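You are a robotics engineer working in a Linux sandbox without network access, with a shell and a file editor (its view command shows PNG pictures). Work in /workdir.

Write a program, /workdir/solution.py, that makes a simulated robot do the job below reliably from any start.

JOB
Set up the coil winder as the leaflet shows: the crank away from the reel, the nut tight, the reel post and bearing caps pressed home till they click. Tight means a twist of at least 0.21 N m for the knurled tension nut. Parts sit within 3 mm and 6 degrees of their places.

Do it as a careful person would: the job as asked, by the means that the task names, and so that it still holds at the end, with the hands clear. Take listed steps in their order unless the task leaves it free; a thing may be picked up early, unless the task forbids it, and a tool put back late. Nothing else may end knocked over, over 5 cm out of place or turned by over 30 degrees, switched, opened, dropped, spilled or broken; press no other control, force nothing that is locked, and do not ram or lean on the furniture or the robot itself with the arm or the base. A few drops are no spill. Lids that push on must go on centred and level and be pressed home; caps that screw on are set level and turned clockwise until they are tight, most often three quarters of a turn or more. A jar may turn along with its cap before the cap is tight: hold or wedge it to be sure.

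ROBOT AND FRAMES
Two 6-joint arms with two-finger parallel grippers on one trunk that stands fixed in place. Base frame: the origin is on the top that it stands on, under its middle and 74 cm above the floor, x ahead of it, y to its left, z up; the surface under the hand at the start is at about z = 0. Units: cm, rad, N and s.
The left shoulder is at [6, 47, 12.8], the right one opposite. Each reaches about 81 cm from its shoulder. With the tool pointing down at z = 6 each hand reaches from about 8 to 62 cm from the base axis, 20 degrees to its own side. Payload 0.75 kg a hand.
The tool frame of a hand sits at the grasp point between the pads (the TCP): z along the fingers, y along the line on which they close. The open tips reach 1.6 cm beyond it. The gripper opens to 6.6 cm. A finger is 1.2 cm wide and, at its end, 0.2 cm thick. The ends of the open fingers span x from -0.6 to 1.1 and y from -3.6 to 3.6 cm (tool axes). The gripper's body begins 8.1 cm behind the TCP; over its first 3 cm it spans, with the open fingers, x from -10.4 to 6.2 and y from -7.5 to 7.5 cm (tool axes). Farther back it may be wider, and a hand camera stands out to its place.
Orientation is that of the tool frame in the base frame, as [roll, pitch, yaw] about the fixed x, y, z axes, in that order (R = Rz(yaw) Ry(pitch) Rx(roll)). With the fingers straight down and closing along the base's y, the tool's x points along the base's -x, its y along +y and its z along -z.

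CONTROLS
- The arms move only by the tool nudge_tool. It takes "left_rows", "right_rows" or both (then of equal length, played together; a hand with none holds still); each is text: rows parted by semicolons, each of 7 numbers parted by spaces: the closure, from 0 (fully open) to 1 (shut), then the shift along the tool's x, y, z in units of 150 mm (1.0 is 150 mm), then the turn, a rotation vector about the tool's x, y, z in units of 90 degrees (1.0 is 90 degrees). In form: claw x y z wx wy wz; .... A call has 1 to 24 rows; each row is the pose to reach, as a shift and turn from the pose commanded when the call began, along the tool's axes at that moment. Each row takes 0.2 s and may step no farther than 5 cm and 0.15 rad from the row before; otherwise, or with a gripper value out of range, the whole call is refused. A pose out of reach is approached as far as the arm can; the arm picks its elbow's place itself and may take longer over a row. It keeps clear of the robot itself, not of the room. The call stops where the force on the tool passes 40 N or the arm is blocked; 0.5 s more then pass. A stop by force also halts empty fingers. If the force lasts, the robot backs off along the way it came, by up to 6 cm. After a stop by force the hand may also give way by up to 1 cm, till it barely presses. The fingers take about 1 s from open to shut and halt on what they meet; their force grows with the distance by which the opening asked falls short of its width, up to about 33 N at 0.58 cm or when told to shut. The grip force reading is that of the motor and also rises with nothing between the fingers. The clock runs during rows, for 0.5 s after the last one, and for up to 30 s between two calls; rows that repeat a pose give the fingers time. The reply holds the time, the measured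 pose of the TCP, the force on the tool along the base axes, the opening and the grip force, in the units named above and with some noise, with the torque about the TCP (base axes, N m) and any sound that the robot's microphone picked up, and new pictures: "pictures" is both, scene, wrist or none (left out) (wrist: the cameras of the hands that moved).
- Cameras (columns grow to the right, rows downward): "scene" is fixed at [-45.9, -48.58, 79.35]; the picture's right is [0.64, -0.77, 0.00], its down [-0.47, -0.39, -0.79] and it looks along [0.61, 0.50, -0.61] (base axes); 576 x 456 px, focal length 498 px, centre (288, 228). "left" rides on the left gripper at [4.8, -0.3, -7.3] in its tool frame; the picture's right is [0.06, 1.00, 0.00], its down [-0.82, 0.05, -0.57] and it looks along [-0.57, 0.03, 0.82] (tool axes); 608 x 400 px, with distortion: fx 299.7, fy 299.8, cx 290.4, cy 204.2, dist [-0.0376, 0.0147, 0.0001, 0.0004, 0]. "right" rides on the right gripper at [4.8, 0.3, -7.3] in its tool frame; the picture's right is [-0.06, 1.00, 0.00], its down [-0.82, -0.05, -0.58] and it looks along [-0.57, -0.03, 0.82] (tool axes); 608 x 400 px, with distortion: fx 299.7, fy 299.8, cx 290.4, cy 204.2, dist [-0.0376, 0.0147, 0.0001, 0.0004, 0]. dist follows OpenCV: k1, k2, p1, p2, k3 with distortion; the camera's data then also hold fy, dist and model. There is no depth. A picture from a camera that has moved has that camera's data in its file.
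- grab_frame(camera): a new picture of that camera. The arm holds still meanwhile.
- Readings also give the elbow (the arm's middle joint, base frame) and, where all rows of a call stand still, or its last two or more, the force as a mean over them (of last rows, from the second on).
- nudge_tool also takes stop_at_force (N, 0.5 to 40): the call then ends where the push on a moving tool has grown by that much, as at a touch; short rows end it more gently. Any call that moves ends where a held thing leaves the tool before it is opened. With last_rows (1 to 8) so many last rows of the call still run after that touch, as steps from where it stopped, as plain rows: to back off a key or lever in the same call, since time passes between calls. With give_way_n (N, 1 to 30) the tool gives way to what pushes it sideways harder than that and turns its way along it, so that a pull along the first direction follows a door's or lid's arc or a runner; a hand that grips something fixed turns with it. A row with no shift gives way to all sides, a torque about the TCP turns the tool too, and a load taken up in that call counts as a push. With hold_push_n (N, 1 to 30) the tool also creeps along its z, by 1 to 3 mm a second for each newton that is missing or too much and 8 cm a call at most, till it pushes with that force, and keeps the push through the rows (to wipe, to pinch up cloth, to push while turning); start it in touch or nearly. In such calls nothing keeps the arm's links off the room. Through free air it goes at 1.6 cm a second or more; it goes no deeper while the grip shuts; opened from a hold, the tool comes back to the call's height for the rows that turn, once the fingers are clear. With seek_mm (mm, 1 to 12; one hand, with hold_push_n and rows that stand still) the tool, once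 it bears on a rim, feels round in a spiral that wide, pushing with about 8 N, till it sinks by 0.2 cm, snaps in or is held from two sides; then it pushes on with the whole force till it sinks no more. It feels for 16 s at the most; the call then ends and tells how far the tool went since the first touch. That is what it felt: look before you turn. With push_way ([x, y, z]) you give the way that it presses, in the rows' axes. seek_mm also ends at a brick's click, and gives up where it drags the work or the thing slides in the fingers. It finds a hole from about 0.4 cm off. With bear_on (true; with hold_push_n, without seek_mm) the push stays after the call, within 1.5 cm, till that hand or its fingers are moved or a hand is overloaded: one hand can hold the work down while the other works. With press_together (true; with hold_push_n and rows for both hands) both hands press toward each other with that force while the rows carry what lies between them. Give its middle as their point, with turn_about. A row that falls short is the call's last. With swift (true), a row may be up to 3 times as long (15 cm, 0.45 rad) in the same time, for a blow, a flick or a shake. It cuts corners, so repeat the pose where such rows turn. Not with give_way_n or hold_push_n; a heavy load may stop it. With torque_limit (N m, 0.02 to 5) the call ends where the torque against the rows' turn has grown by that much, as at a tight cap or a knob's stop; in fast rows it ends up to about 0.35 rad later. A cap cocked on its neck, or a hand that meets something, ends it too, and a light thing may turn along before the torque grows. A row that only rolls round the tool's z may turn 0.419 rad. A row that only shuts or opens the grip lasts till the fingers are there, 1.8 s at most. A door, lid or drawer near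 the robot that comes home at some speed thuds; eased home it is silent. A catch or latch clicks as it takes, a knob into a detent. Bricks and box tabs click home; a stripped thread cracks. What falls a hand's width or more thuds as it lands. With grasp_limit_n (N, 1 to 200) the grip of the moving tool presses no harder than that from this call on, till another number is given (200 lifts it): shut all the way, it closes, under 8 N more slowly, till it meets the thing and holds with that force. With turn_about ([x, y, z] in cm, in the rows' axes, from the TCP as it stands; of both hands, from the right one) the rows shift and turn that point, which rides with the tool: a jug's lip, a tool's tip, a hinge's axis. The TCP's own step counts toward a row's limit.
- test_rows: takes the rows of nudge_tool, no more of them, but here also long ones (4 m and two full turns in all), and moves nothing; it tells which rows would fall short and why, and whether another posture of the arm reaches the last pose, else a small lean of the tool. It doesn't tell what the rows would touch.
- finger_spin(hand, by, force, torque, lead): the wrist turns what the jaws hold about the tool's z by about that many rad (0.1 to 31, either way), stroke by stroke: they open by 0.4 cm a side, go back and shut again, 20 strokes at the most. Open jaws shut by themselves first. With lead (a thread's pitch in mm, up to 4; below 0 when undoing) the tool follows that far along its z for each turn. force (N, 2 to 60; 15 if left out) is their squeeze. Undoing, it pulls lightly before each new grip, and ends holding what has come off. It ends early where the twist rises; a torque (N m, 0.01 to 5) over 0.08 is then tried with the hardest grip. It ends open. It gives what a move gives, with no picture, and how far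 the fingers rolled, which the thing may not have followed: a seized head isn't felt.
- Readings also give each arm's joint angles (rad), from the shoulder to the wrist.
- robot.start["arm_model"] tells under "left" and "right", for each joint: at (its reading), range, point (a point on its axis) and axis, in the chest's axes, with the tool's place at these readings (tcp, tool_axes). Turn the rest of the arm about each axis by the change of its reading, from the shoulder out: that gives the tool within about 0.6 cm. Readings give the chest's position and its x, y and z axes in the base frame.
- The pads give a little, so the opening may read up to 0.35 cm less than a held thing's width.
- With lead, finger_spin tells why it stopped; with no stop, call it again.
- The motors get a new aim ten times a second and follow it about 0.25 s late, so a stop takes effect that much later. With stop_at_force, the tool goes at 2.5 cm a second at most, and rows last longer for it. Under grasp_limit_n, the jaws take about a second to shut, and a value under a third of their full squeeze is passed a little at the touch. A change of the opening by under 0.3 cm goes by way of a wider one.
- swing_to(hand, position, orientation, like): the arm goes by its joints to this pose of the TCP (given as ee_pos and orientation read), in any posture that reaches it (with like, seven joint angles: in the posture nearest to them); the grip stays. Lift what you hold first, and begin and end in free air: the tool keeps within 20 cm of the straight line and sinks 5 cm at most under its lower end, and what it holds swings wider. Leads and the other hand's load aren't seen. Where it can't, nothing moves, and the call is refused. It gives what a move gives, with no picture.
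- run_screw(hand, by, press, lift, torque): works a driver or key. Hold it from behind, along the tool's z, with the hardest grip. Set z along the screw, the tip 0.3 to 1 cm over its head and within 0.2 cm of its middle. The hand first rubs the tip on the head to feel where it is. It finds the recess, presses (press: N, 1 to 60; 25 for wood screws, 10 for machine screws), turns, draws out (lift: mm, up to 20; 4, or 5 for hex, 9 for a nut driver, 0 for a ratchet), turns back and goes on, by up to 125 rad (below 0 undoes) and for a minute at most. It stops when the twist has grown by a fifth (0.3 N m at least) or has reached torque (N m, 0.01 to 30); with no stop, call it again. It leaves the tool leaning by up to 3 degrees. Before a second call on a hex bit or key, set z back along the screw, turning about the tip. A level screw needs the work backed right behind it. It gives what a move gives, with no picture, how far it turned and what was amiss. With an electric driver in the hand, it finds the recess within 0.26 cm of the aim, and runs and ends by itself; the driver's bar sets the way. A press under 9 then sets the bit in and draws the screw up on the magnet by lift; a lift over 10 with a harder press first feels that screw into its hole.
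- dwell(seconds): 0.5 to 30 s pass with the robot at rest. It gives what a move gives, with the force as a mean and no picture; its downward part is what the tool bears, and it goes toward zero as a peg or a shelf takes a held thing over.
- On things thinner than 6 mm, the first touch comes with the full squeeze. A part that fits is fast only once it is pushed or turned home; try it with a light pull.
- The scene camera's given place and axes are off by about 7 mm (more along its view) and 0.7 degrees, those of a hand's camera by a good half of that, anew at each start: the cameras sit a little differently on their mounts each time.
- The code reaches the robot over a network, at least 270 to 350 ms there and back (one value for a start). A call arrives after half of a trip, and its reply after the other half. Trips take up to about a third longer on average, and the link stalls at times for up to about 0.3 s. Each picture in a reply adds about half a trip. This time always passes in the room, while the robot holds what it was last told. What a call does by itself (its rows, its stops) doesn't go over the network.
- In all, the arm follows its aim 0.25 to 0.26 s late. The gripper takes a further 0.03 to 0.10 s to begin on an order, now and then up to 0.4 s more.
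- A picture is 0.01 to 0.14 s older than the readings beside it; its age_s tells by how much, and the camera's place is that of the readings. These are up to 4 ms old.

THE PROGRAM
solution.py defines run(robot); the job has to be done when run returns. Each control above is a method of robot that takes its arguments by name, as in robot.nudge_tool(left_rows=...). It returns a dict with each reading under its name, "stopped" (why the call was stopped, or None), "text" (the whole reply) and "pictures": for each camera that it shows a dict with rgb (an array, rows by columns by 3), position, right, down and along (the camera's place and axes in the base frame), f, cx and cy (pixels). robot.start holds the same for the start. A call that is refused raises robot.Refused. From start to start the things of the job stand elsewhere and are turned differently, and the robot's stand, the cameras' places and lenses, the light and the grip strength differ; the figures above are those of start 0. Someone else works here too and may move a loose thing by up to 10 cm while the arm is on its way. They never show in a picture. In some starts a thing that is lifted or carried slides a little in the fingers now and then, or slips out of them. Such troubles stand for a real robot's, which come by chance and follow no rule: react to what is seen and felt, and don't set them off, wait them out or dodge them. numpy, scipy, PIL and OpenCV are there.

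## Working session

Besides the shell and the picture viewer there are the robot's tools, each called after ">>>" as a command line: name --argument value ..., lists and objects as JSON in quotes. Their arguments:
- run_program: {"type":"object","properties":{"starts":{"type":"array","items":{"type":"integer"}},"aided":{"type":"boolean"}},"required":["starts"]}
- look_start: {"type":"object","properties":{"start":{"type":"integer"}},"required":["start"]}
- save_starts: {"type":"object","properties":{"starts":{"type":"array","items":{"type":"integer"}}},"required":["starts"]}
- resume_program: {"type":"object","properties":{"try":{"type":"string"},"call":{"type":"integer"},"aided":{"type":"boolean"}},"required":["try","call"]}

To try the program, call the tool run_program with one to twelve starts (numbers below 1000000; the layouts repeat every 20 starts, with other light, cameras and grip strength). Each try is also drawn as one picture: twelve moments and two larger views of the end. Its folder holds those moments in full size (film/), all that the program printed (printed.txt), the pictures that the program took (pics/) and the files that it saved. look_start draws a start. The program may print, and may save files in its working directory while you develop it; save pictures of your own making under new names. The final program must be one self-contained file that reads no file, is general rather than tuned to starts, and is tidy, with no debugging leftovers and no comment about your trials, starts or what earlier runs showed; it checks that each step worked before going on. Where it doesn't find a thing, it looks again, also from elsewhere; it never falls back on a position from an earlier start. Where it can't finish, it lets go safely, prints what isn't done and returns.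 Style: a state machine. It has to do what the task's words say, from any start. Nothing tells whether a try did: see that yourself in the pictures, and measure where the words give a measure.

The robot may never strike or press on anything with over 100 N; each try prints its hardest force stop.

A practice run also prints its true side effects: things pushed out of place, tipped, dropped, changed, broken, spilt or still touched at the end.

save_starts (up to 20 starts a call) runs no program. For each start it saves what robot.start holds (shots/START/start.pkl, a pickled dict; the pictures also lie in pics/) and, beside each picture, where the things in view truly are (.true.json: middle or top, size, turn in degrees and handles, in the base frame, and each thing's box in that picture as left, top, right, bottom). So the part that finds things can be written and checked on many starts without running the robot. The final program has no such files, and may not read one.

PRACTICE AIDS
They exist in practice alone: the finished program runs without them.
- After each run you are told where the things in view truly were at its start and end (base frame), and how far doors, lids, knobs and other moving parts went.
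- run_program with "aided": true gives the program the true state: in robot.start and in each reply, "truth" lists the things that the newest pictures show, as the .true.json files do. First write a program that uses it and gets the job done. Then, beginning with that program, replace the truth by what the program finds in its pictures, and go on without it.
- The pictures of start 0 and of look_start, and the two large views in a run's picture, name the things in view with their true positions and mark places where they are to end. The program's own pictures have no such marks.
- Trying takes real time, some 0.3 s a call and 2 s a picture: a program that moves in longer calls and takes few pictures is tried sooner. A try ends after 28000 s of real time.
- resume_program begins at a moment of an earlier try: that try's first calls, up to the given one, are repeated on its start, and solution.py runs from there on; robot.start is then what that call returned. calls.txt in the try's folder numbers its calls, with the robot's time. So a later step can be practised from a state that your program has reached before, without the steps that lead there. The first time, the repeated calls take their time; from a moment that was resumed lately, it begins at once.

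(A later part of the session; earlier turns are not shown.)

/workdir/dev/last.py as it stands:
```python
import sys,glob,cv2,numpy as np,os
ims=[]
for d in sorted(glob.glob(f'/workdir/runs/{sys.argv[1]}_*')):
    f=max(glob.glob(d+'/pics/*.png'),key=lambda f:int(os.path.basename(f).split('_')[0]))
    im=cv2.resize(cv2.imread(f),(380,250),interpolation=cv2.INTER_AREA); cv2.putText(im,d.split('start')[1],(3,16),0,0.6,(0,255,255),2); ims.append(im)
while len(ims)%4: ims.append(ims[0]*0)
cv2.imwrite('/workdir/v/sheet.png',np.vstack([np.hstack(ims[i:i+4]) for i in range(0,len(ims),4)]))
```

>>> run_program --starts '[290,291,292,293,294,295,296,297,298,299]'

```text
start 290: the program ran to its end; ended at 1489 s after 766 calls; force stops 0; side effects: none; picture: runs/047_start290/film.png
truly, at the start (base frame, cm): winder upright middle [22.0, 20.8, 2.0], turned -179.0 degrees; winder upright middle [13.4, 17.4, 3.9], turned 48.0 degrees; crank mandrel middle [33.1, -29.1, 3.0], turned -90.0 degrees; cork brake disc middle [12.6, -1.7, 0.4], turned -103.0 degrees; copper wire reel middle [25.2, 34.4, 2.0], turned 84.0 degrees; blue collar middle [9.1, 33.1, 0.6], turned 97.0 degrees; guide pin middle [3.8, 29.7, 2.3], turned -32.0 degrees; guide roller middle [24.3, -51.9, 1.0], turned -47.0 degrees; guide pin middle [6.9, -2.4, 2.3], turned -151.0 degrees; guide roller middle [36.9, -15.4, 1.0], turned 43.0 degrees; bearing cap middle [12.4, -13.3, 0.9], turned 59.0 degrees; bearing cap middle [41.5, -36.2, 0.9], turned 123.0 degrees; reel post middle [22.4, 43.7, 4.7], turned -25.0 degrees; knurled tension nut middle [38.4, 44.6, 0.7], turned 176.0 degrees; adjustable spanner middle [54.5, -44.0, 0.8], turned -98.0 degrees; copper elbow middle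 [52.5, -60.0, 1.3], turned -50.0 degrees
truly, at the end (base frame, cm): winder upright middle [23.6, -12.4, 4.7], turned 90.0 degrees; winder upright middle [23.6, -1.0, 4.7], turned 90.0 degrees; crank mandrel middle [23.6, -8.3, 7.7], turned -90.0 degrees; copper wire reel middle [28.8, 8.6, 5.6], turned -41.0 degrees; blue collar middle [28.8, 8.6, 8.2], turned -5.0 degrees; guide roller middle [31.4, 1.6, 3.4], turned -31.0 degrees; guide roller middle [31.4, -5.4, 3.4], turned 13.0 degrees; bearing cap middle [23.6, -12.4, 8.7], turned -90.0 degrees; bearing cap middle [23.6, -1.0, 8.7], turned -90.0 degrees; knurled tension nut middle [28.8, 8.6, 9.5], turned 13.0 degrees; g clamp middle [52.5, 40.0, 1.3], turned 82.0 degrees; adjustable spanner middle [54.5, -44.0, 0.8], turned -98.0 degrees; yellow bead pack middle [54.5, 56.5, 1.8], turned 5.0 degrees; copper elbow middle [52.5, -60.0, 1.3], turned -50.0 degrees; red hook pack middle [62.2, 39.0, 1.8], turned -88.0 degrees; oil can middle [65.5, -52.0, 9.3], turned 70.0 degrees
The coil winder is set up.

start 291: the program ran to its end; ended at 1566 s after 803 calls; force stops 0; side effects: none; picture: runs/047_start291/film.png
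truly, at the start (base frame, cm): winder upright middle [41.1, 5.3, 3.9], turned 120.0 degrees; winder upright middle [11.6, -11.2, 3.9], turned 57.0 degrees; crank mandrel middle [33.1, -29.1, 3.0], turned -90.0 degrees; cork brake disc middle [39.6, -1.3, 0.4], turned -68.0 degrees; copper wire reel middle [37.8, 13.4, 2.0], turned 98.0 degrees; blue collar middle [23.0, 39.9, 0.6], turned 107.0 degrees; guide pin middle [30.5, 31.4, 2.3], turned 80.0 degrees; guide roller middle [37.1, -10.5, 1.0], turned -3.0 degrees; guide pin middle [36.1, 46.5, 2.3], turned -39.0 degrees; guide roller middle [38.7, -16.7, 1.0], turned -165.0 degrees; bearing cap middle [9.6, -30.6, 0.9], turned 0.0 degrees; bearing cap middle [22.8, -48.9, 0.9], turned -71.0 degrees; reel post middle [38.0, 38.0, 4.7], turned 72.0 degrees; knurled tension nut middle [17.0, 27.6, 0.7], turned 150.0 degrees; leaflet middle [56.0, -4.2, 13.3], turned -89.0 degrees; g clamp middle [52.5, 40.0, 1.3], turned 82.0 degrees
truly, at the end (base frame, cm): winder upright middle [23.6, -12.4, 4.7], turned 90.0 degrees; winder upright middle [23.6, -1.0, 4.7], turned 90.0 degrees; crank mandrel middle [23.6, -8.3, 7.7], turned -90.0 degrees; copper wire reel middle [28.8, 8.6, 5.6], turned 59.0 degrees; blue collar middle [28.8, 8.6, 8.2], turned 20.0 degrees; guide pin middle [31.4, -5.4, 3.1], turned 96.0 degrees; guide roller middle [31.4, -5.4, 3.4], turned 150.0 degrees; guide pin middle [31.4, 1.6, 3.1], turned 34.0 degrees; guide roller middle [31.4, 1.6, 3.4], turned -161.0 degrees; bearing cap middle [23.6, -1.0, 8.7], turned 90.0 degrees; bearing cap middle [23.6, -12.4, 8.7], turned 90.0 degrees; reel post middle [28.8, 8.6, 5.6], turned 90.0 degrees; knurled tension nut middle [28.8, 8.6,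 9.5], turned 42.0 degrees; g clamp middle [52.5, 40.0, 1.3], turned 82.0 degrees; adjustable spanner middle [54.5, -44.0, 0.8], turned -98.0 degrees; yellow bead pack middle [54.5, 56.5, 1.8], turned 5.0 degrees
Setback in state carry: the reel post is not in the grip as it was
Setback in state carry: the reel post is not in the grip as it was
Setback in state insert: the reel post did not go into its seat
Setback in state carry: the right arm stopped: stopped in row 8 (right hand): the held thing left the tool; the commanded pose is now the measured one
The coil winder is set up.

start 292: the program ran to its end; ended at 1209 s after 668 calls; force stops 0; side effects: none; picture: runs/047_start292/film.png
truly, at the start (base frame, cm): winder upright middle [14.2, 11.8, 3.9], turned 50.0 degrees; winder upright middle [20.6, 42.5, 3.9], turned 178.0 degrees; crank mandrel middle [33.1, -19.1, 3.0], turned -90.0 degrees; cork brake disc middle [39.5, 18.8, 0.4], turned -69.0 degrees; copper wire reel middle [24.7, 28.3, 2.0], turned -162.0 degrees; blue collar middle [23.3, 35.8, 0.6], turned 95.0 degrees; guide roller middle [14.1, -3.0, 1.0], turned -134.0 degrees; guide pin middle [7.3, 13.1, 2.3], turned 153.0 degrees; guide roller middle [7.3, -24.5, 1.0], turned 50.0 degrees; bearing cap middle [42.7, -20.1, 0.9], turned -168.0 degrees; bearing cap middle [9.0, -17.4, 0.9], turned -131.0 degrees; reel post middle [41.7, 49.0, 4.7], turned -169.0 degrees; knurled tension nut middle [50.0, 36.1, 0.7], turned 2.0 degrees; copper elbow middle [52.5, -50.0, 1.3], turned -50.0 degrees; adjustable spanner middle [54.5, -34.0, 0.8], turned -98.0 degrees; g clamp middle [52.5, 50.0, 1.3], turned 82.0 degrees
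truly, at the end (base frame, cm): winder upright middle [23.6, 9.0, 4.7], turned 90.0 degrees; winder upright middle [23.6, -2.4, 4.7], turned -90.0 degrees; crank mandrel middle [23.6, 1.6, 7.7], turned -90.0 degrees; cork brake disc middle [28.8, 18.6, 3.2], turned 121.0 degrees; copper wire reel middle [28.8, 18.6, 5.6], turned -84.0 degrees; blue collar middle [28.8, 18.6, 8.2], turned 22.0 degrees; guide roller middle [31.3, 11.6, 3.4], turned -105.0 degrees; guide pin middle [31.4, 11.6, 3.1], turned -164.0 degrees; guide roller middle [31.4, 4.6, 3.4], turned -179.0 degrees; bearing cap middle [23.6, -2.4, 8.7], turned 90.0 degrees; bearing cap middle [23.6, 9.0, 8.7], turned 90.0 degrees; reel post middle [28.8, 18.6, 5.6], turned -90.0 degrees; knurled tension nut middle [28.8, 18.6, 9.5], turned -110.0 degrees; copper elbow middle [52.5, -50.0, 1.3], turned -50.0 degrees; g clamp middle [52.5, 50.0, 1.3], turned 82.0 degrees; adjustable spanner middle [54.5, -34.0, 0.8], turned -98.0 degrees
The coil winder is set up.

start 293: the program ran to its end; ended at 1632 s after 872 calls; force stops 0; side effects: none; picture: runs/047_start293/film.png
truly, at the start (base frame, cm): winder upright middle [40.4, 8.7, 3.9], turned -96.0 degrees; winder upright middle [40.9, 14.7, 2.0], turned 10.0 degrees; crank mandrel middle [33.1, -24.1, 3.0], turned -90.0 degrees; copper wire reel middle [23.8, 39.7, 2.0], turned 102.0 degrees; blue collar middle [40.3, 44.6, 0.6], turned 86.0 degrees; guide pin middle [43.6, 30.3, 0.6], turned -86.0 degrees; guide roller middle [34.5, -38.8, 1.0], turned 165.0 degrees; guide pin middle [22.1, 18.6, 2.3], turned 50.0 degrees; guide roller middle [15.6, -12.9, 1.0], turned 158.0 degrees; bearing cap middle [21.9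, -17.9, 0.9], turned 84.0 degrees; bearing cap middle [16.3, -28.8, 0.9], turned 158.0 degrees; reel post middle [16.3, 21.7, 4.7], turned 4.0 degrees; knurled tension nut middle [30.3, 49.0, 0.7], turned -92.0 degrees; copper elbow middle [52.5, -55.0, 1.3], turned -50.0 degrees; adjustable spanner middle [54.5, -39.0, 0.8], turned -98.0 degrees; oil can middle [65.5, -47.0, 9.3], turned 70.0 degrees
truly, at the end (base frame, cm): winder upright middle [23.6, 4.0, 4.7], turned 90.0 degrees; winder upright middle [23.6, -7.4, 4.7], turned 90.0 degrees; crank mandrel middle [23.6, -3.2, 7.7], turned -90.0 degrees; copper wire reel middle [28.8, 13.6, 5.6], turned -18.0 degrees; blue collar middle [28.8, 13.6, 8.2], turned -49.0 degrees; guide roller middle [31.4, 6.5, 3.4], turned -20.0 degrees; guide roller middle [31.5, -0.3, 3.4], turned -51.0 degrees; bearing cap middle [23.6, -7.4, 8.7], turned 90.0 degrees; bearing cap middle [23.6, 4.0, 8.7], turned -90.0 degrees; knurled tension nut middle [28.8, 13.6, 9.5], turned 102.0 degrees; g clamp middle [52.5, 45.0, 1.3], turned 82.0 degrees; adjustable spanner middle [54.5, -39.0, 0.8], turned -98.0 degrees; copper elbow middle [52.5, -55.0, 1.3], turned -50.0 degrees; yellow bead pack middle [54.5, 61.5, 1.8], turned 5.0 degrees; red hook pack middle [62.2, 44.0, 1.8], turned -88.0 degrees; grey felt pack middle [62.0, 32.0, 1.8], turned -93.0 degrees
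Setback in state insert: the reel post did not go into its seat
Setback in state insert: the cork brake disc met no seat
Setback in state carry: the left arm stopped: stopped in row 1 (left hand): the held thing left the tool; the commanded pose is now the measured one
The coil winder is set up.

start 294: the program ran to its end; ended at 1223 s after 653 calls; force stops 0; side effects: none; picture: runs/047_start294/film.png
truly, at the start (base frame, cm): winder upright middle [17.4, 22.2, 3.9], turned -4.0 degrees; winder upright middle [13.3, 14.6, 3.9], turned 11.0 degrees; crank mandrel middle [33.1, -29.1, 3.0], turned -90.0 degrees; cork brake disc middle [42.0, 0.9, 0.4], turned -145.0 degrees; copper wire reel middle [39.2, 38.7, 2.0], turned -105.0 degrees; blue collar middle [17.5, 28.3, 0.6], turned -159.0 degrees; guide pin middle [7.6, 9.3, 2.3], turned 113.0 degrees; guide pin middle [10.4, 20.3, 2.3], turned -9.0 degrees; guide roller middle [24.1, -33.6, 1.0], turned 172.0 degrees; bearing cap middle [33.3, -48.4, 0.9], turned -20.0 degrees; bearing cap middle [10.0, -10.4, 0.9], turned -71.0 degrees; reel post middle [23.0, 28.3, 4.7], turned 79.0 degrees; knurled tension nut middle [19.2, 45.5, 0.7], turned 40.0 degrees; leaflet middle [57.1, -4.6, 13.3], turned -90.0 degrees; g clamp middle [52.5, 40.0, 1.3], turned 82.0 degrees; grey felt pack middle [62.0, 27.0, 1.8], turned -93.0 degrees
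truly, at the end (base frame, cm): winder upright middle [23.6, -12.4, 4.7], turned 90.0 degrees; winder upright middle [23.6, -1.0, 4.7], turned 90.0 degrees; crank mandrel middle [23.6, -8.4, 7.7], turned -90.0 degrees; cork brake disc middle [28.8, 8.6, 3.2], turned -79.0 degrees; copper wire reel middle [28.8, 8.6, 5.6], turned 118.0 degrees; guide roller middle [31.4, -5.4, 3.4], turned -80.0 degrees; guide pin middle [31.4, 1.6, 3.1], turned 100.0 degrees; guide roller middle [31.4, 1.7, 3.4], turned 126.0 degrees; bearing cap middle [23.6, -12.4, 8.7], turned 90.0 degrees; knurled tension nut middle [28.8, 8.6, 9.5], turned -130.0 degrees; g clamp middle [52.5, 40.0, 1.3], turned 82.0 degrees; adjustable spanner middle [54.5, -44.0, 0.8], turned -98.0 degrees; yellow bead pack middle [54.5, 56.5, 1.8], turned 5.0 degrees; copper elbow middle [52.5, -60.0, 1.3], turned -50.0 degrees; red hook pack middle [62.2, 39.0, 1.8], turned -88.0 degrees; oil can middle [65.5, -52.0, 9.3], turned 70.0 degrees
The coil winder is set up.

start 295: the program ran to its end; ended at 1290 s after 687 calls; force stops 0; side effects: none; picture: runs/047_start295/film.png
truly, at the start (base frame, cm): winder upright middle [11.3, 3.3, 3.9], turned 157.0 degrees; winder upright middle [1.9, 34.1, 3.9], turned -75.0 degrees; crank mandrel middle [33.1, -29.1, 3.0], turned -90.0 degrees; cork brake disc middle [28.7, 35.8, 0.4], turned -83.0 degrees; copper wire reel middle [20.0, 24.2, 2.0], turned -81.0 degrees; blue collar middle [14.9, 9.8, 0.6], turned 88.0 degrees; guide pin middle [37.9, 12.4, 2.3], turned 9.0 degrees; guide roller middle [39.8, -16.1, 1.0], turned 173.0 degrees; guide pin middle [38.0, 36.7, 2.3], turned 68.0 degrees; guide roller middle [22.5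, -22.4, 1.0], turned -84.0 degrees; bearing cap middle [4.8, -22.4, 0.9], turned -133.0 degrees; bearing cap middle [15.4, -3.5, 0.9], turned -132.0 degrees; reel post middle [36.3, -9.9, 4.7], turned -46.0 degrees; knurled tension nut middle [22.3, 36.5, 0.7], turned 167.0 degrees; leaflet middle [54.7, -0.6, 13.3], turned -88.0 degrees; g clamp middle [52.5, 40.0, 1.3], turned 82.0 degrees
truly, at the end (base frame, cm): winder upright middle [23.6, -1.0, 4.7], turned 90.0 degrees; winder upright middle [23.6, -12.4, 4.7], turned 90.0 degrees; crank mandrel middle [23.7, -8.3, 7.7], turned -90.0 degrees; cork brake disc middle [28.8, 8.6, 3.2], turned 175.0 degrees; copper wire reel middle [28.8, 8.6, 5.6], turned -173.0 degrees; blue collar middle [28.8, 8.6, 8.2], turned 66.0 degrees; guide pin middle [31.4, -5.4, 3.1], turned -163.0 degrees; guide roller middle [31.4, -5.4, 3.4], turned -135.0 degrees; guide pin middle [31.4, 1.6, 3.1], turned -57.0 degrees; guide roller middle [31.4, 1.6, 3.4], turned 161.0 degrees; bearing cap middle [23.6, -1.0, 8.7], turned -90.0 degrees; bearing cap middle [23.6, -12.4, 8.7], turned 90.0 degrees; reel post middle [28.8, 8.6, 5.6], turned 0.0 degrees; knurled tension nut middle [28.8, 8.6, 9.5], turned -5.0 degrees; g clamp middle [52.5, 40.0, 1.3], turned 82.0 degrees; adjustable spanner middle [54.5, -44.0, 0.8], turned -98.0 degrees
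The coil winder is set up.

start 296: the program ran to its end; ended at 1200 s after 648 calls; force stops 0; side effects: none; picture: runs/047_start296/film.png
truly, at the start (base frame, cm): winder upright middle [13.3, 19.9, 3.9], turned 60.0 degrees; winder upright middle [42.6, 37.7, 3.9], turned -136.0 degrees; crank mandrel middle [33.1, -29.1, 3.0], turned -90.0 degrees; cork brake disc middle [21.9, 16.9, 0.4], turned 2.0 degrees; copper wire reel middle [17.6, 30.5, 2.0], turned -71.0 degrees; blue collar middle [27.6, 43.4, 0.6], turned -13.0 degrees; guide pin middle [20.4, 47.6, 2.3], turned 96.0 degrees; guide pin middle [36.6, -12.3, 2.3], turned -82.0 degrees; guide roller middle [43.8, -36.0, 1.0], turned 23.0 degrees; bearing cap middle [7.2, -26.0, 0.9], turned -35.0 degrees; bearing cap middle [39.3, -6.2, 0.9], turned -81.0 degrees; reel post middle [20.0, 38.2, 4.7], turned -179.0 degrees; knurled tension nut middle [38.5, -0.4, 0.7], turned 8.0 degrees; adjustable spanner middle [54.5, -44.0, 0.8], turned -98.0 degrees; copper elbow middle [52.5, -60.0, 1.3], turned -50.0 degrees; oil can middle [65.5, -52.0, 9.3], turned 70.0 degrees
truly, at the end (base frame, cm): winder upright middle [23.6, -12.4, 4.7], turned -90.0 degrees; winder upright middle [23.6, -1.0, 4.7], turned -90.0 degrees; crank mandrel middle [23.6, -8.3, 7.7], turned -90.0 degrees; cork brake disc middle [28.8, 8.6, 3.2], turned -39.0 degrees; copper wire reel middle [28.8, 8.6, 5.6], turned -169.0 degrees; blue collar middle [28.8, 8.6, 8.2], turned -150.0 degrees; guide pin middle [31.4, 1.6, 3.1], turned 151.0 degrees; guide roller middle [31.4, -5.3, 3.4], turned -138.0 degrees; guide pin middle [31.4, -5.4, 3.1], turned 63.0 degrees; guide roller middle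 [31.4, 1.6, 3.4], turned -23.0 degrees; bearing cap middle [23.6, -1.0, 8.7], turned -90.0 degrees; bearing cap middle [23.6, -12.4, 8.7], turned -90.0 degrees; knurled tension nut middle [28.8, 8.6, 9.5], turned 22.0 degrees; g clamp middle [52.5, 40.0, 1.3], turned 82.0 degrees; adjustable spanner middle [54.5, -44.0, 0.8], turned -98.0 degrees; yellow bead pack middle [54.5, 56.5, 1.8], turned 5.0 degrees
The coil winder is set up.

start 297: the program ran to its end; ended at 1469 s after 761 calls; force stops 0; side effects: none; picture: runs/047_start297/film.png
truly, at the start (base frame, cm): winder upright middle [38.4, -0.9, 3.9], turned -89.0 degrees; winder upright middle [13.3, 17.7, 3.9], turned 157.0 degrees; crank mandrel middle [33.1, -29.1, 3.0], turned -90.0 degrees; cork brake disc middle [8.7, -2.9, 0.4], turned -15.0 degrees; copper wire reel middle [23.5, 31.2, 2.0], turned 84.0 degrees; blue collar middle [33.2, 40.7, 0.6], turned -141.0 degrees; guide pin middle [14.5, 27.7, 2.3], turned -115.0 degrees; guide roller middle [36.5, -14.2, 1.0], turned 155.0 degrees; guide pin middle [45.0, 24.2, 2.3], turned -129.0 degrees; guide roller middle [10.6, -22.6, 1.0], turned 19.0 degrees; bearing cap middle [24.1, -35.8, 0.9], turned 127.0 degrees; bearing cap middle [33.0, -46.3, 0.9], turned -9.0 degrees; reel post middle [41.6, -3.5, 1.1], turned 67.0 degrees; knurled tension nut middle [39.5, 9.8, 0.7], turned 66.0 degrees; leaflet middle [56.8, -5.2, 13.3], turned -84.0 degrees; adjustable spanner middle [54.5, -44.0, 0.8], turned -98.0 degrees
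truly, at the end (base frame, cm): winder upright middle [23.6, -1.0, 4.7], turned -90.0 degrees; winder upright middle [23.6, -12.4, 4.7], turned 90.0 degrees; crank mandrel middle [23.6, -8.3, 7.7], turned -90.0 degrees; cork brake disc middle [28.8, 8.6, 3.2], turned 157.0 degrees; copper wire reel middle [28.8, 8.6, 5.6], turned -27.0 degrees; blue collar middle [28.8, 8.6, 8.2], turned 81.0 degrees; guide pin middle [31.4, 1.6, 3.1], turned 168.0 degrees; guide roller middle [31.4, -5.4, 3.4], turned -58.0 degrees; guide pin middle [31.4, -5.4, 3.1], turned 179.0 degrees; guide roller middle [31.4, 1.7, 3.4], turned -94.0 degrees; bearing cap middle [23.6, -12.4, 8.7], turned 90.0 degrees; bearing cap middle [23.6, -1.0, 8.7], turned 90.0 degrees; knurled tension nut middle [28.8, 8.6, 9.5], turned -107.0 degrees; g clamp middle [52.5, 40.0, 1.3], turned 82.0 degrees; adjustable spanner middle [54.5, -44.0, 0.8], turned -98.0 degrees; copper elbow middle [52.5, -60.0, 1.3], turned -50.0 degrees
Setback in state carry: the right arm stopped: stopped in row 2 (right hand): the held thing left the tool; the commanded pose is now the measured one
Setback in state carry: the right arm stopped: stopped in row 9 (right hand): the held thing left the tool; the commanded pose is now the measured one
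The coil winder is set up.

start 298: the program ran to its end; ended at 1180 s after 659 calls; force stops 0; side effects: none; picture: runs/047_start298/film.png
truly, at the start (base frame, cm): winder upright middle [17.4, 16.5, 3.9], turned 126.0 degrees; winder upright middle [13.1, -1.4, 3.9], turned 161.0 degrees; crank mandrel middle [33.1, -29.1, 3.0], turned -90.0 degrees; cork brake disc middle [4.3, 14.6, 0.4], turned -166.0 degrees; copper wire reel middle [38.2, 12.0, 2.0], turned -31.0 degrees; blue collar middle [7.4, 22.9, 0.6], turned -51.0 degrees; guide pin middle [29.2, 35.2, 2.3], turned -71.0 degrees; guide roller middle [26.3, -32.2, 1.0], turned 112.0 degrees; guide pin middle [43.2, 30.3, 2.3], turned -1.0 degrees; guide roller middle [42.4, -45.4, 1.0], turned -78.0 degrees; bearing cap middle [12.7, -10.0, 0.9], turned 13.0 degrees; bearing cap middle [23.8, -44.1, 0.9], turned 158.0 degrees; reel post middle [39.8, 40.3, 4.7], turned 119.0 degrees; knurled tension nut middle [44.0, 23.4, 0.7], turned 88.0 degrees; leaflet middle [57.6, -3.9, 13.3], turned -84.0 degrees; g clamp middle [52.5, 40.0, 1.3], turned 82.0 degrees
truly, at the end (base frame, cm): winder upright middle [23.6, -1.0, 4.7], turned -90.0 degrees; winder upright middle [23.6, -12.4, 4.7], turned 91.0 degrees; crank mandrel middle [23.6, -8.2, 7.7], turned -90.0 degrees; copper wire reel middle [28.8, 8.6, 5.6], turned -141.0 degrees; blue collar middle [28.8, 8.6, 8.2], turned -114.0 degrees; guide pin middle [31.4, 1.6, 3.1], turned 5.0 degrees; guide roller middle [31.3, -5.4, 3.4], turned -91.0 degrees; guide pin middle [31.4, -5.4, 3.1], turned 102.0 degrees; guide roller middle [31.3, 1.6, 3.4], turned -108.0 degrees; bearing cap middle [23.6, -1.0, 8.7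], turned 90.0 degrees; bearing cap middle [23.6, -12.4, 8.7], turned -90.0 degrees; knurled tension nut middle [28.8, 8.6, 9.5], turned -80.0 degrees; g clamp middle [52.5, 40.0, 1.3], turned 82.0 degrees; adjustable spanner middle [54.5, -44.0, 0.8], turned -98.0 degrees; yellow bead pack middle [54.5, 56.5, 1.8], turned 5.0 degrees; copper elbow middle [52.5, -60.0, 1.3], turned -50.0 degrees
The coil winder is set up.

start 299: the program ran to its end; ended at 1267 s after 655 calls; force stops 0; side effects: none; picture: runs/047_start299/film.png
truly, at the start (base frame, cm): winder upright middle [5.4, 16.0, 3.9], turned -67.0 degrees; winder upright middle [34.3, -5.0, 3.9], turned -104.0 degrees; crank mandrel middle [28.1, -29.1, 3.0], turned -90.0 degrees; cork brake disc middle [7.7, -7.3, 0.4], turned 21.0 degrees; copper wire reel middle [24.1, 39.1, 2.0], turned -14.0 degrees; blue collar middle [13.5, 34.8, 0.6], turned 54.0 degrees; guide pin middle [11.0, 16.7, 2.3], turned 110.0 degrees; guide roller middle [10.0, -13.9, 1.0], turned 51.0 degrees; guide pin middle [46.2, 25.7, 2.3], turned -143.0 degrees; guide roller middle [2.4, -20.2, 1.0], turned 22.0 degrees; bearing cap middle [8.5, 5.1, 0.9], turned 56.0 degrees; bearing cap middle [33.2, -11.9, 0.9], turned -57.0 degrees; reel post middle [33.7, 8.8, 4.7], turned 160.0 degrees; knurled tension nut middle [2.1, 25.7, 0.7], turned 106.0 degrees; leaflet middle [48.6, -0.3, 13.3], turned -89.0 degrees; grey felt pack middle [57.0, 27.0, 1.8], turned -93.0 degrees
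truly, at the end (base frame, cm): winder upright middle [18.6, -1.0, 4.7], turned 90.0 degrees; winder upright middle [18.6, -12.4, 4.7], turned 90.0 degrees; crank mandrel middle [18.6, -8.4, 7.7], turned -90.0 degrees; copper wire reel middle [23.8, 8.6, 5.6], turned -143.0 degrees; blue collar middle [23.8, 8.6, 8.2], turned -176.0 degrees; guide pin middle [26.4, 1.6, 3.1], turned -41.0 degrees; guide roller middle [26.4, -5.3, 3.4], turned -139.0 degrees; guide pin middle [26.4, -5.4, 3.1], turned -103.0 degrees; guide roller middle [26.4, 1.6, 3.4], turned 106.0 degrees; bearing cap middle [18.6, -1.0, 8.7], turned 90.0 degrees; bearing cap middle [18.6, -12.4, 8.7], turned 90.0 degrees; knurled tension nut middle [23.8, 8.6, 9.5], turned 42.0 degrees; g clamp middle [47.5, 40.0, 1.3], turned 82.0 degrees; adjustable spanner middle [49.5, -44.0, 0.8], turned -98.0 degrees; yellow bead pack middle [49.5, 56.5, 1.8], turned 5.0 degrees; copper elbow middle [47.5, -60.0, 1.3], turned -50.0 degrees
The coil winder is set up.
```

```bash
cd /workdir; ./py dev/last.py 047
```

```text
(no output)
```

View /workdir/v/sheet.png

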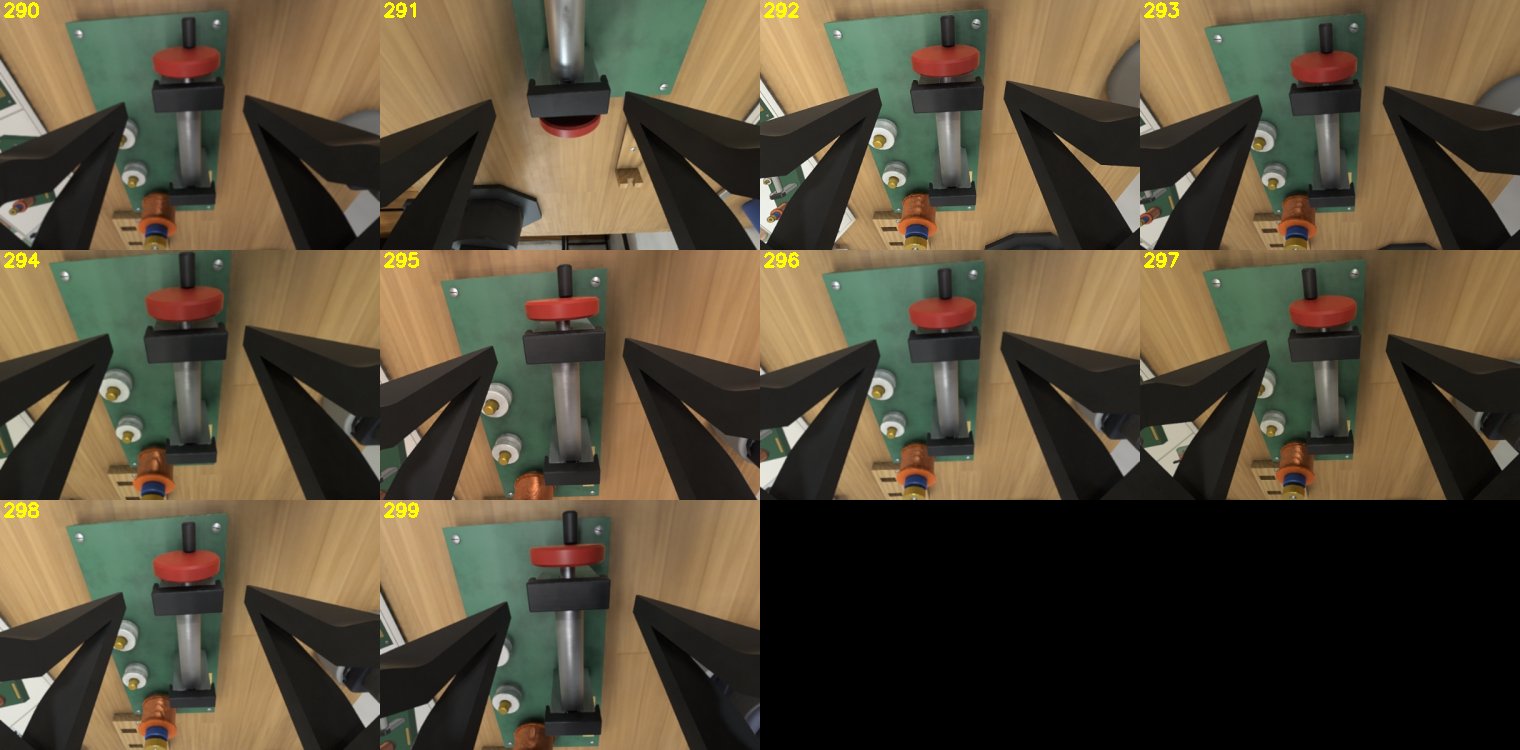

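View /workdir/runs/047_start294/film.png

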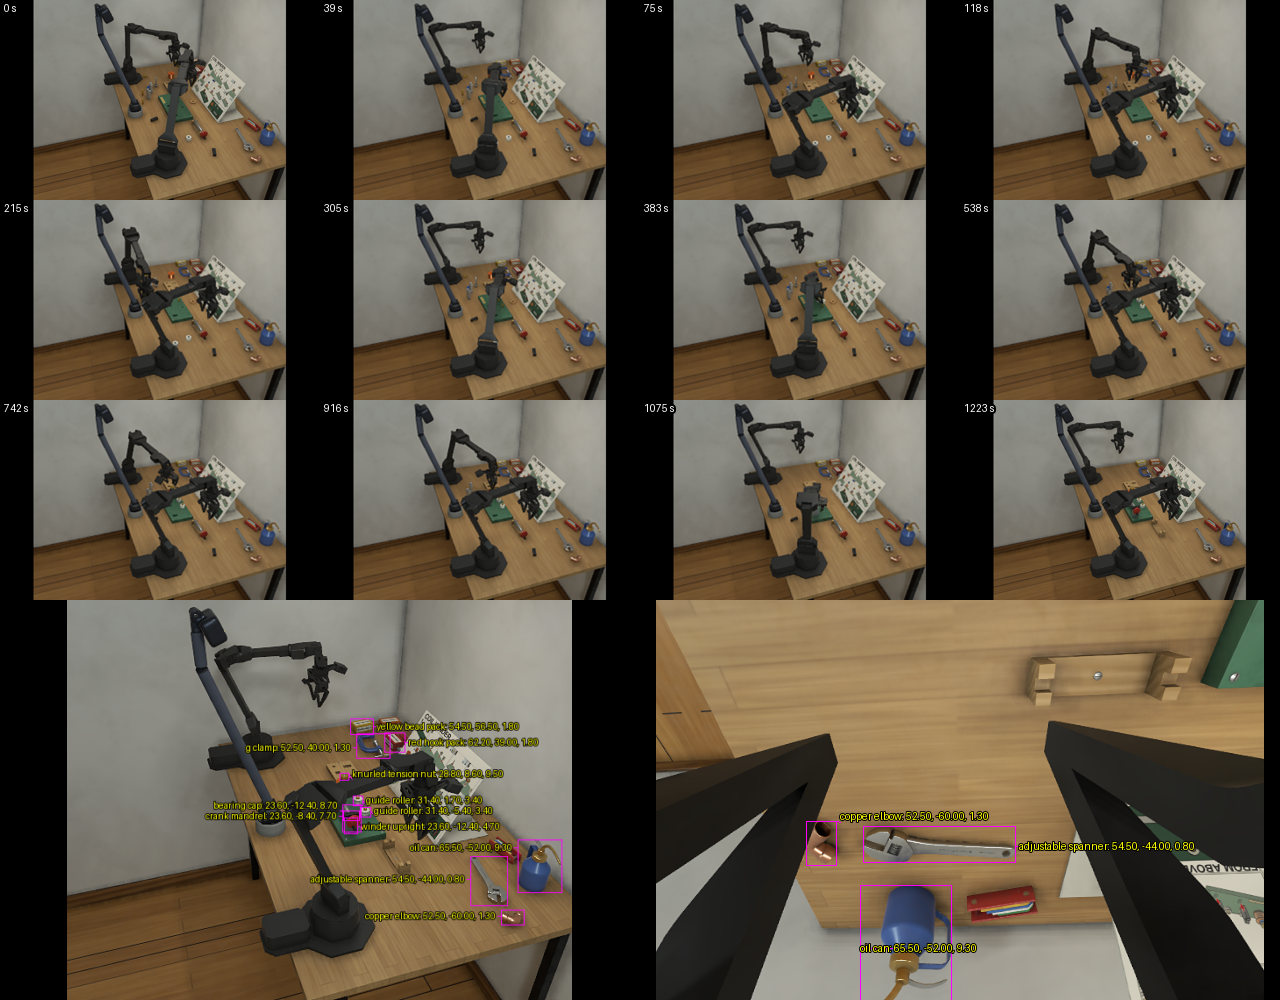

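```bash
cd /workdir; cmp solution.py /tmp/final6.py && echo same; grep -n -i "#dev\|truth\|open(\|imwrite\|pickle\|note(\|trial\|debug\|TODO\|sleep" solution.py; grep -n "^import\|^from" solution.py; grep -n "#" solution.py | cut -c1-150; head -20 solution.py
```

```text
same
10:import copy
11:import itertools
12:import math
13:from dataclasses import dataclass, replace
14:from functools import cached_property
16:import cv2
17:import numpy as np
18:from scipy import ndimage
19:from scipy.spatial import ConvexHull
20:from scipy.spatial.transform import Rotation
31:# ------------------------------------------------------------------------------------ geometry
116:# ------------------------------------------------------------------------------------ pictures
196:# Outline of the finger on the tool's +y side as its camera sees it, y counted from the pad:
197:# two points of the outer edge, the two corners of the tip, and a point of the inner edge.
311:# ------------------------------------------------------------------------------- the base plate
380:# --------------------------------------------------------------------------------- solid models
476:# ------------------------------------------------------------------------------------ the parts
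593:# ------------------------------------------------------------------- kinematics and calibration
748:# ---------------------------------------------------------------------------------- moving an arm
954:# ----------------------------------------------------------------------- keeping clear of things
957:# The empty rack and the mandrel's cradle, in the frame of the plate that they are screwed down with.
962:# The robot's camera mast: its foot, and the pole that leans back from it.
965:# The room round a shoulder that the robot itself keeps the hand out of.
967:# Ways over things: the hand's least height, and the wrist's greatest distance from the shoulder.
1099:# ---------------------------------------------------------------------------------- planning a move
1102:# Roomy, tight and shallow grips: the spare opening, how far the hand stays back, and the cost.
1289:# -------------------------------------------------------------------------------- finding the parts
1536:# ------------------------------------------------------------------- going about and looking around
1538:# Places of the left hand for its survey, mirrored for the right: distance and azimuth from the
1539:# shoulder, and the hand's turn from that azimuth (degrees).
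1542:# Attitudes in which it calibrates on the plate: turn, pitch and roll (degrees), and the camera's height.
1714:# -------------------------------------------------------------------------------- the state machine
1716:# How far a part is shifted (x, y) and its rim is turned each time that it is offered to its seat.
"""Sets up the coil winder in the order of its leaflet.

Each hand first calibrates itself on the winder's base plate and surveys the bench with its
camera. Parts are found by colour and located by fitting the edges of solid models to the
pictures. A state machine then takes every part through look, pick, fit and check; a part that
lies on its side, or that only the other hand can fit, is first stood on a free spot.

Lengths are in cm, angles in rad, forces in N.
"""
import copy
import itertools
import math
from dataclasses import dataclass, replace
from functools import cached_property

import cv2
import numpy as np
from scipy import ndimage
from scipy.spatial import ConvexHull
from scipy.spatial.transform import Rotation
```

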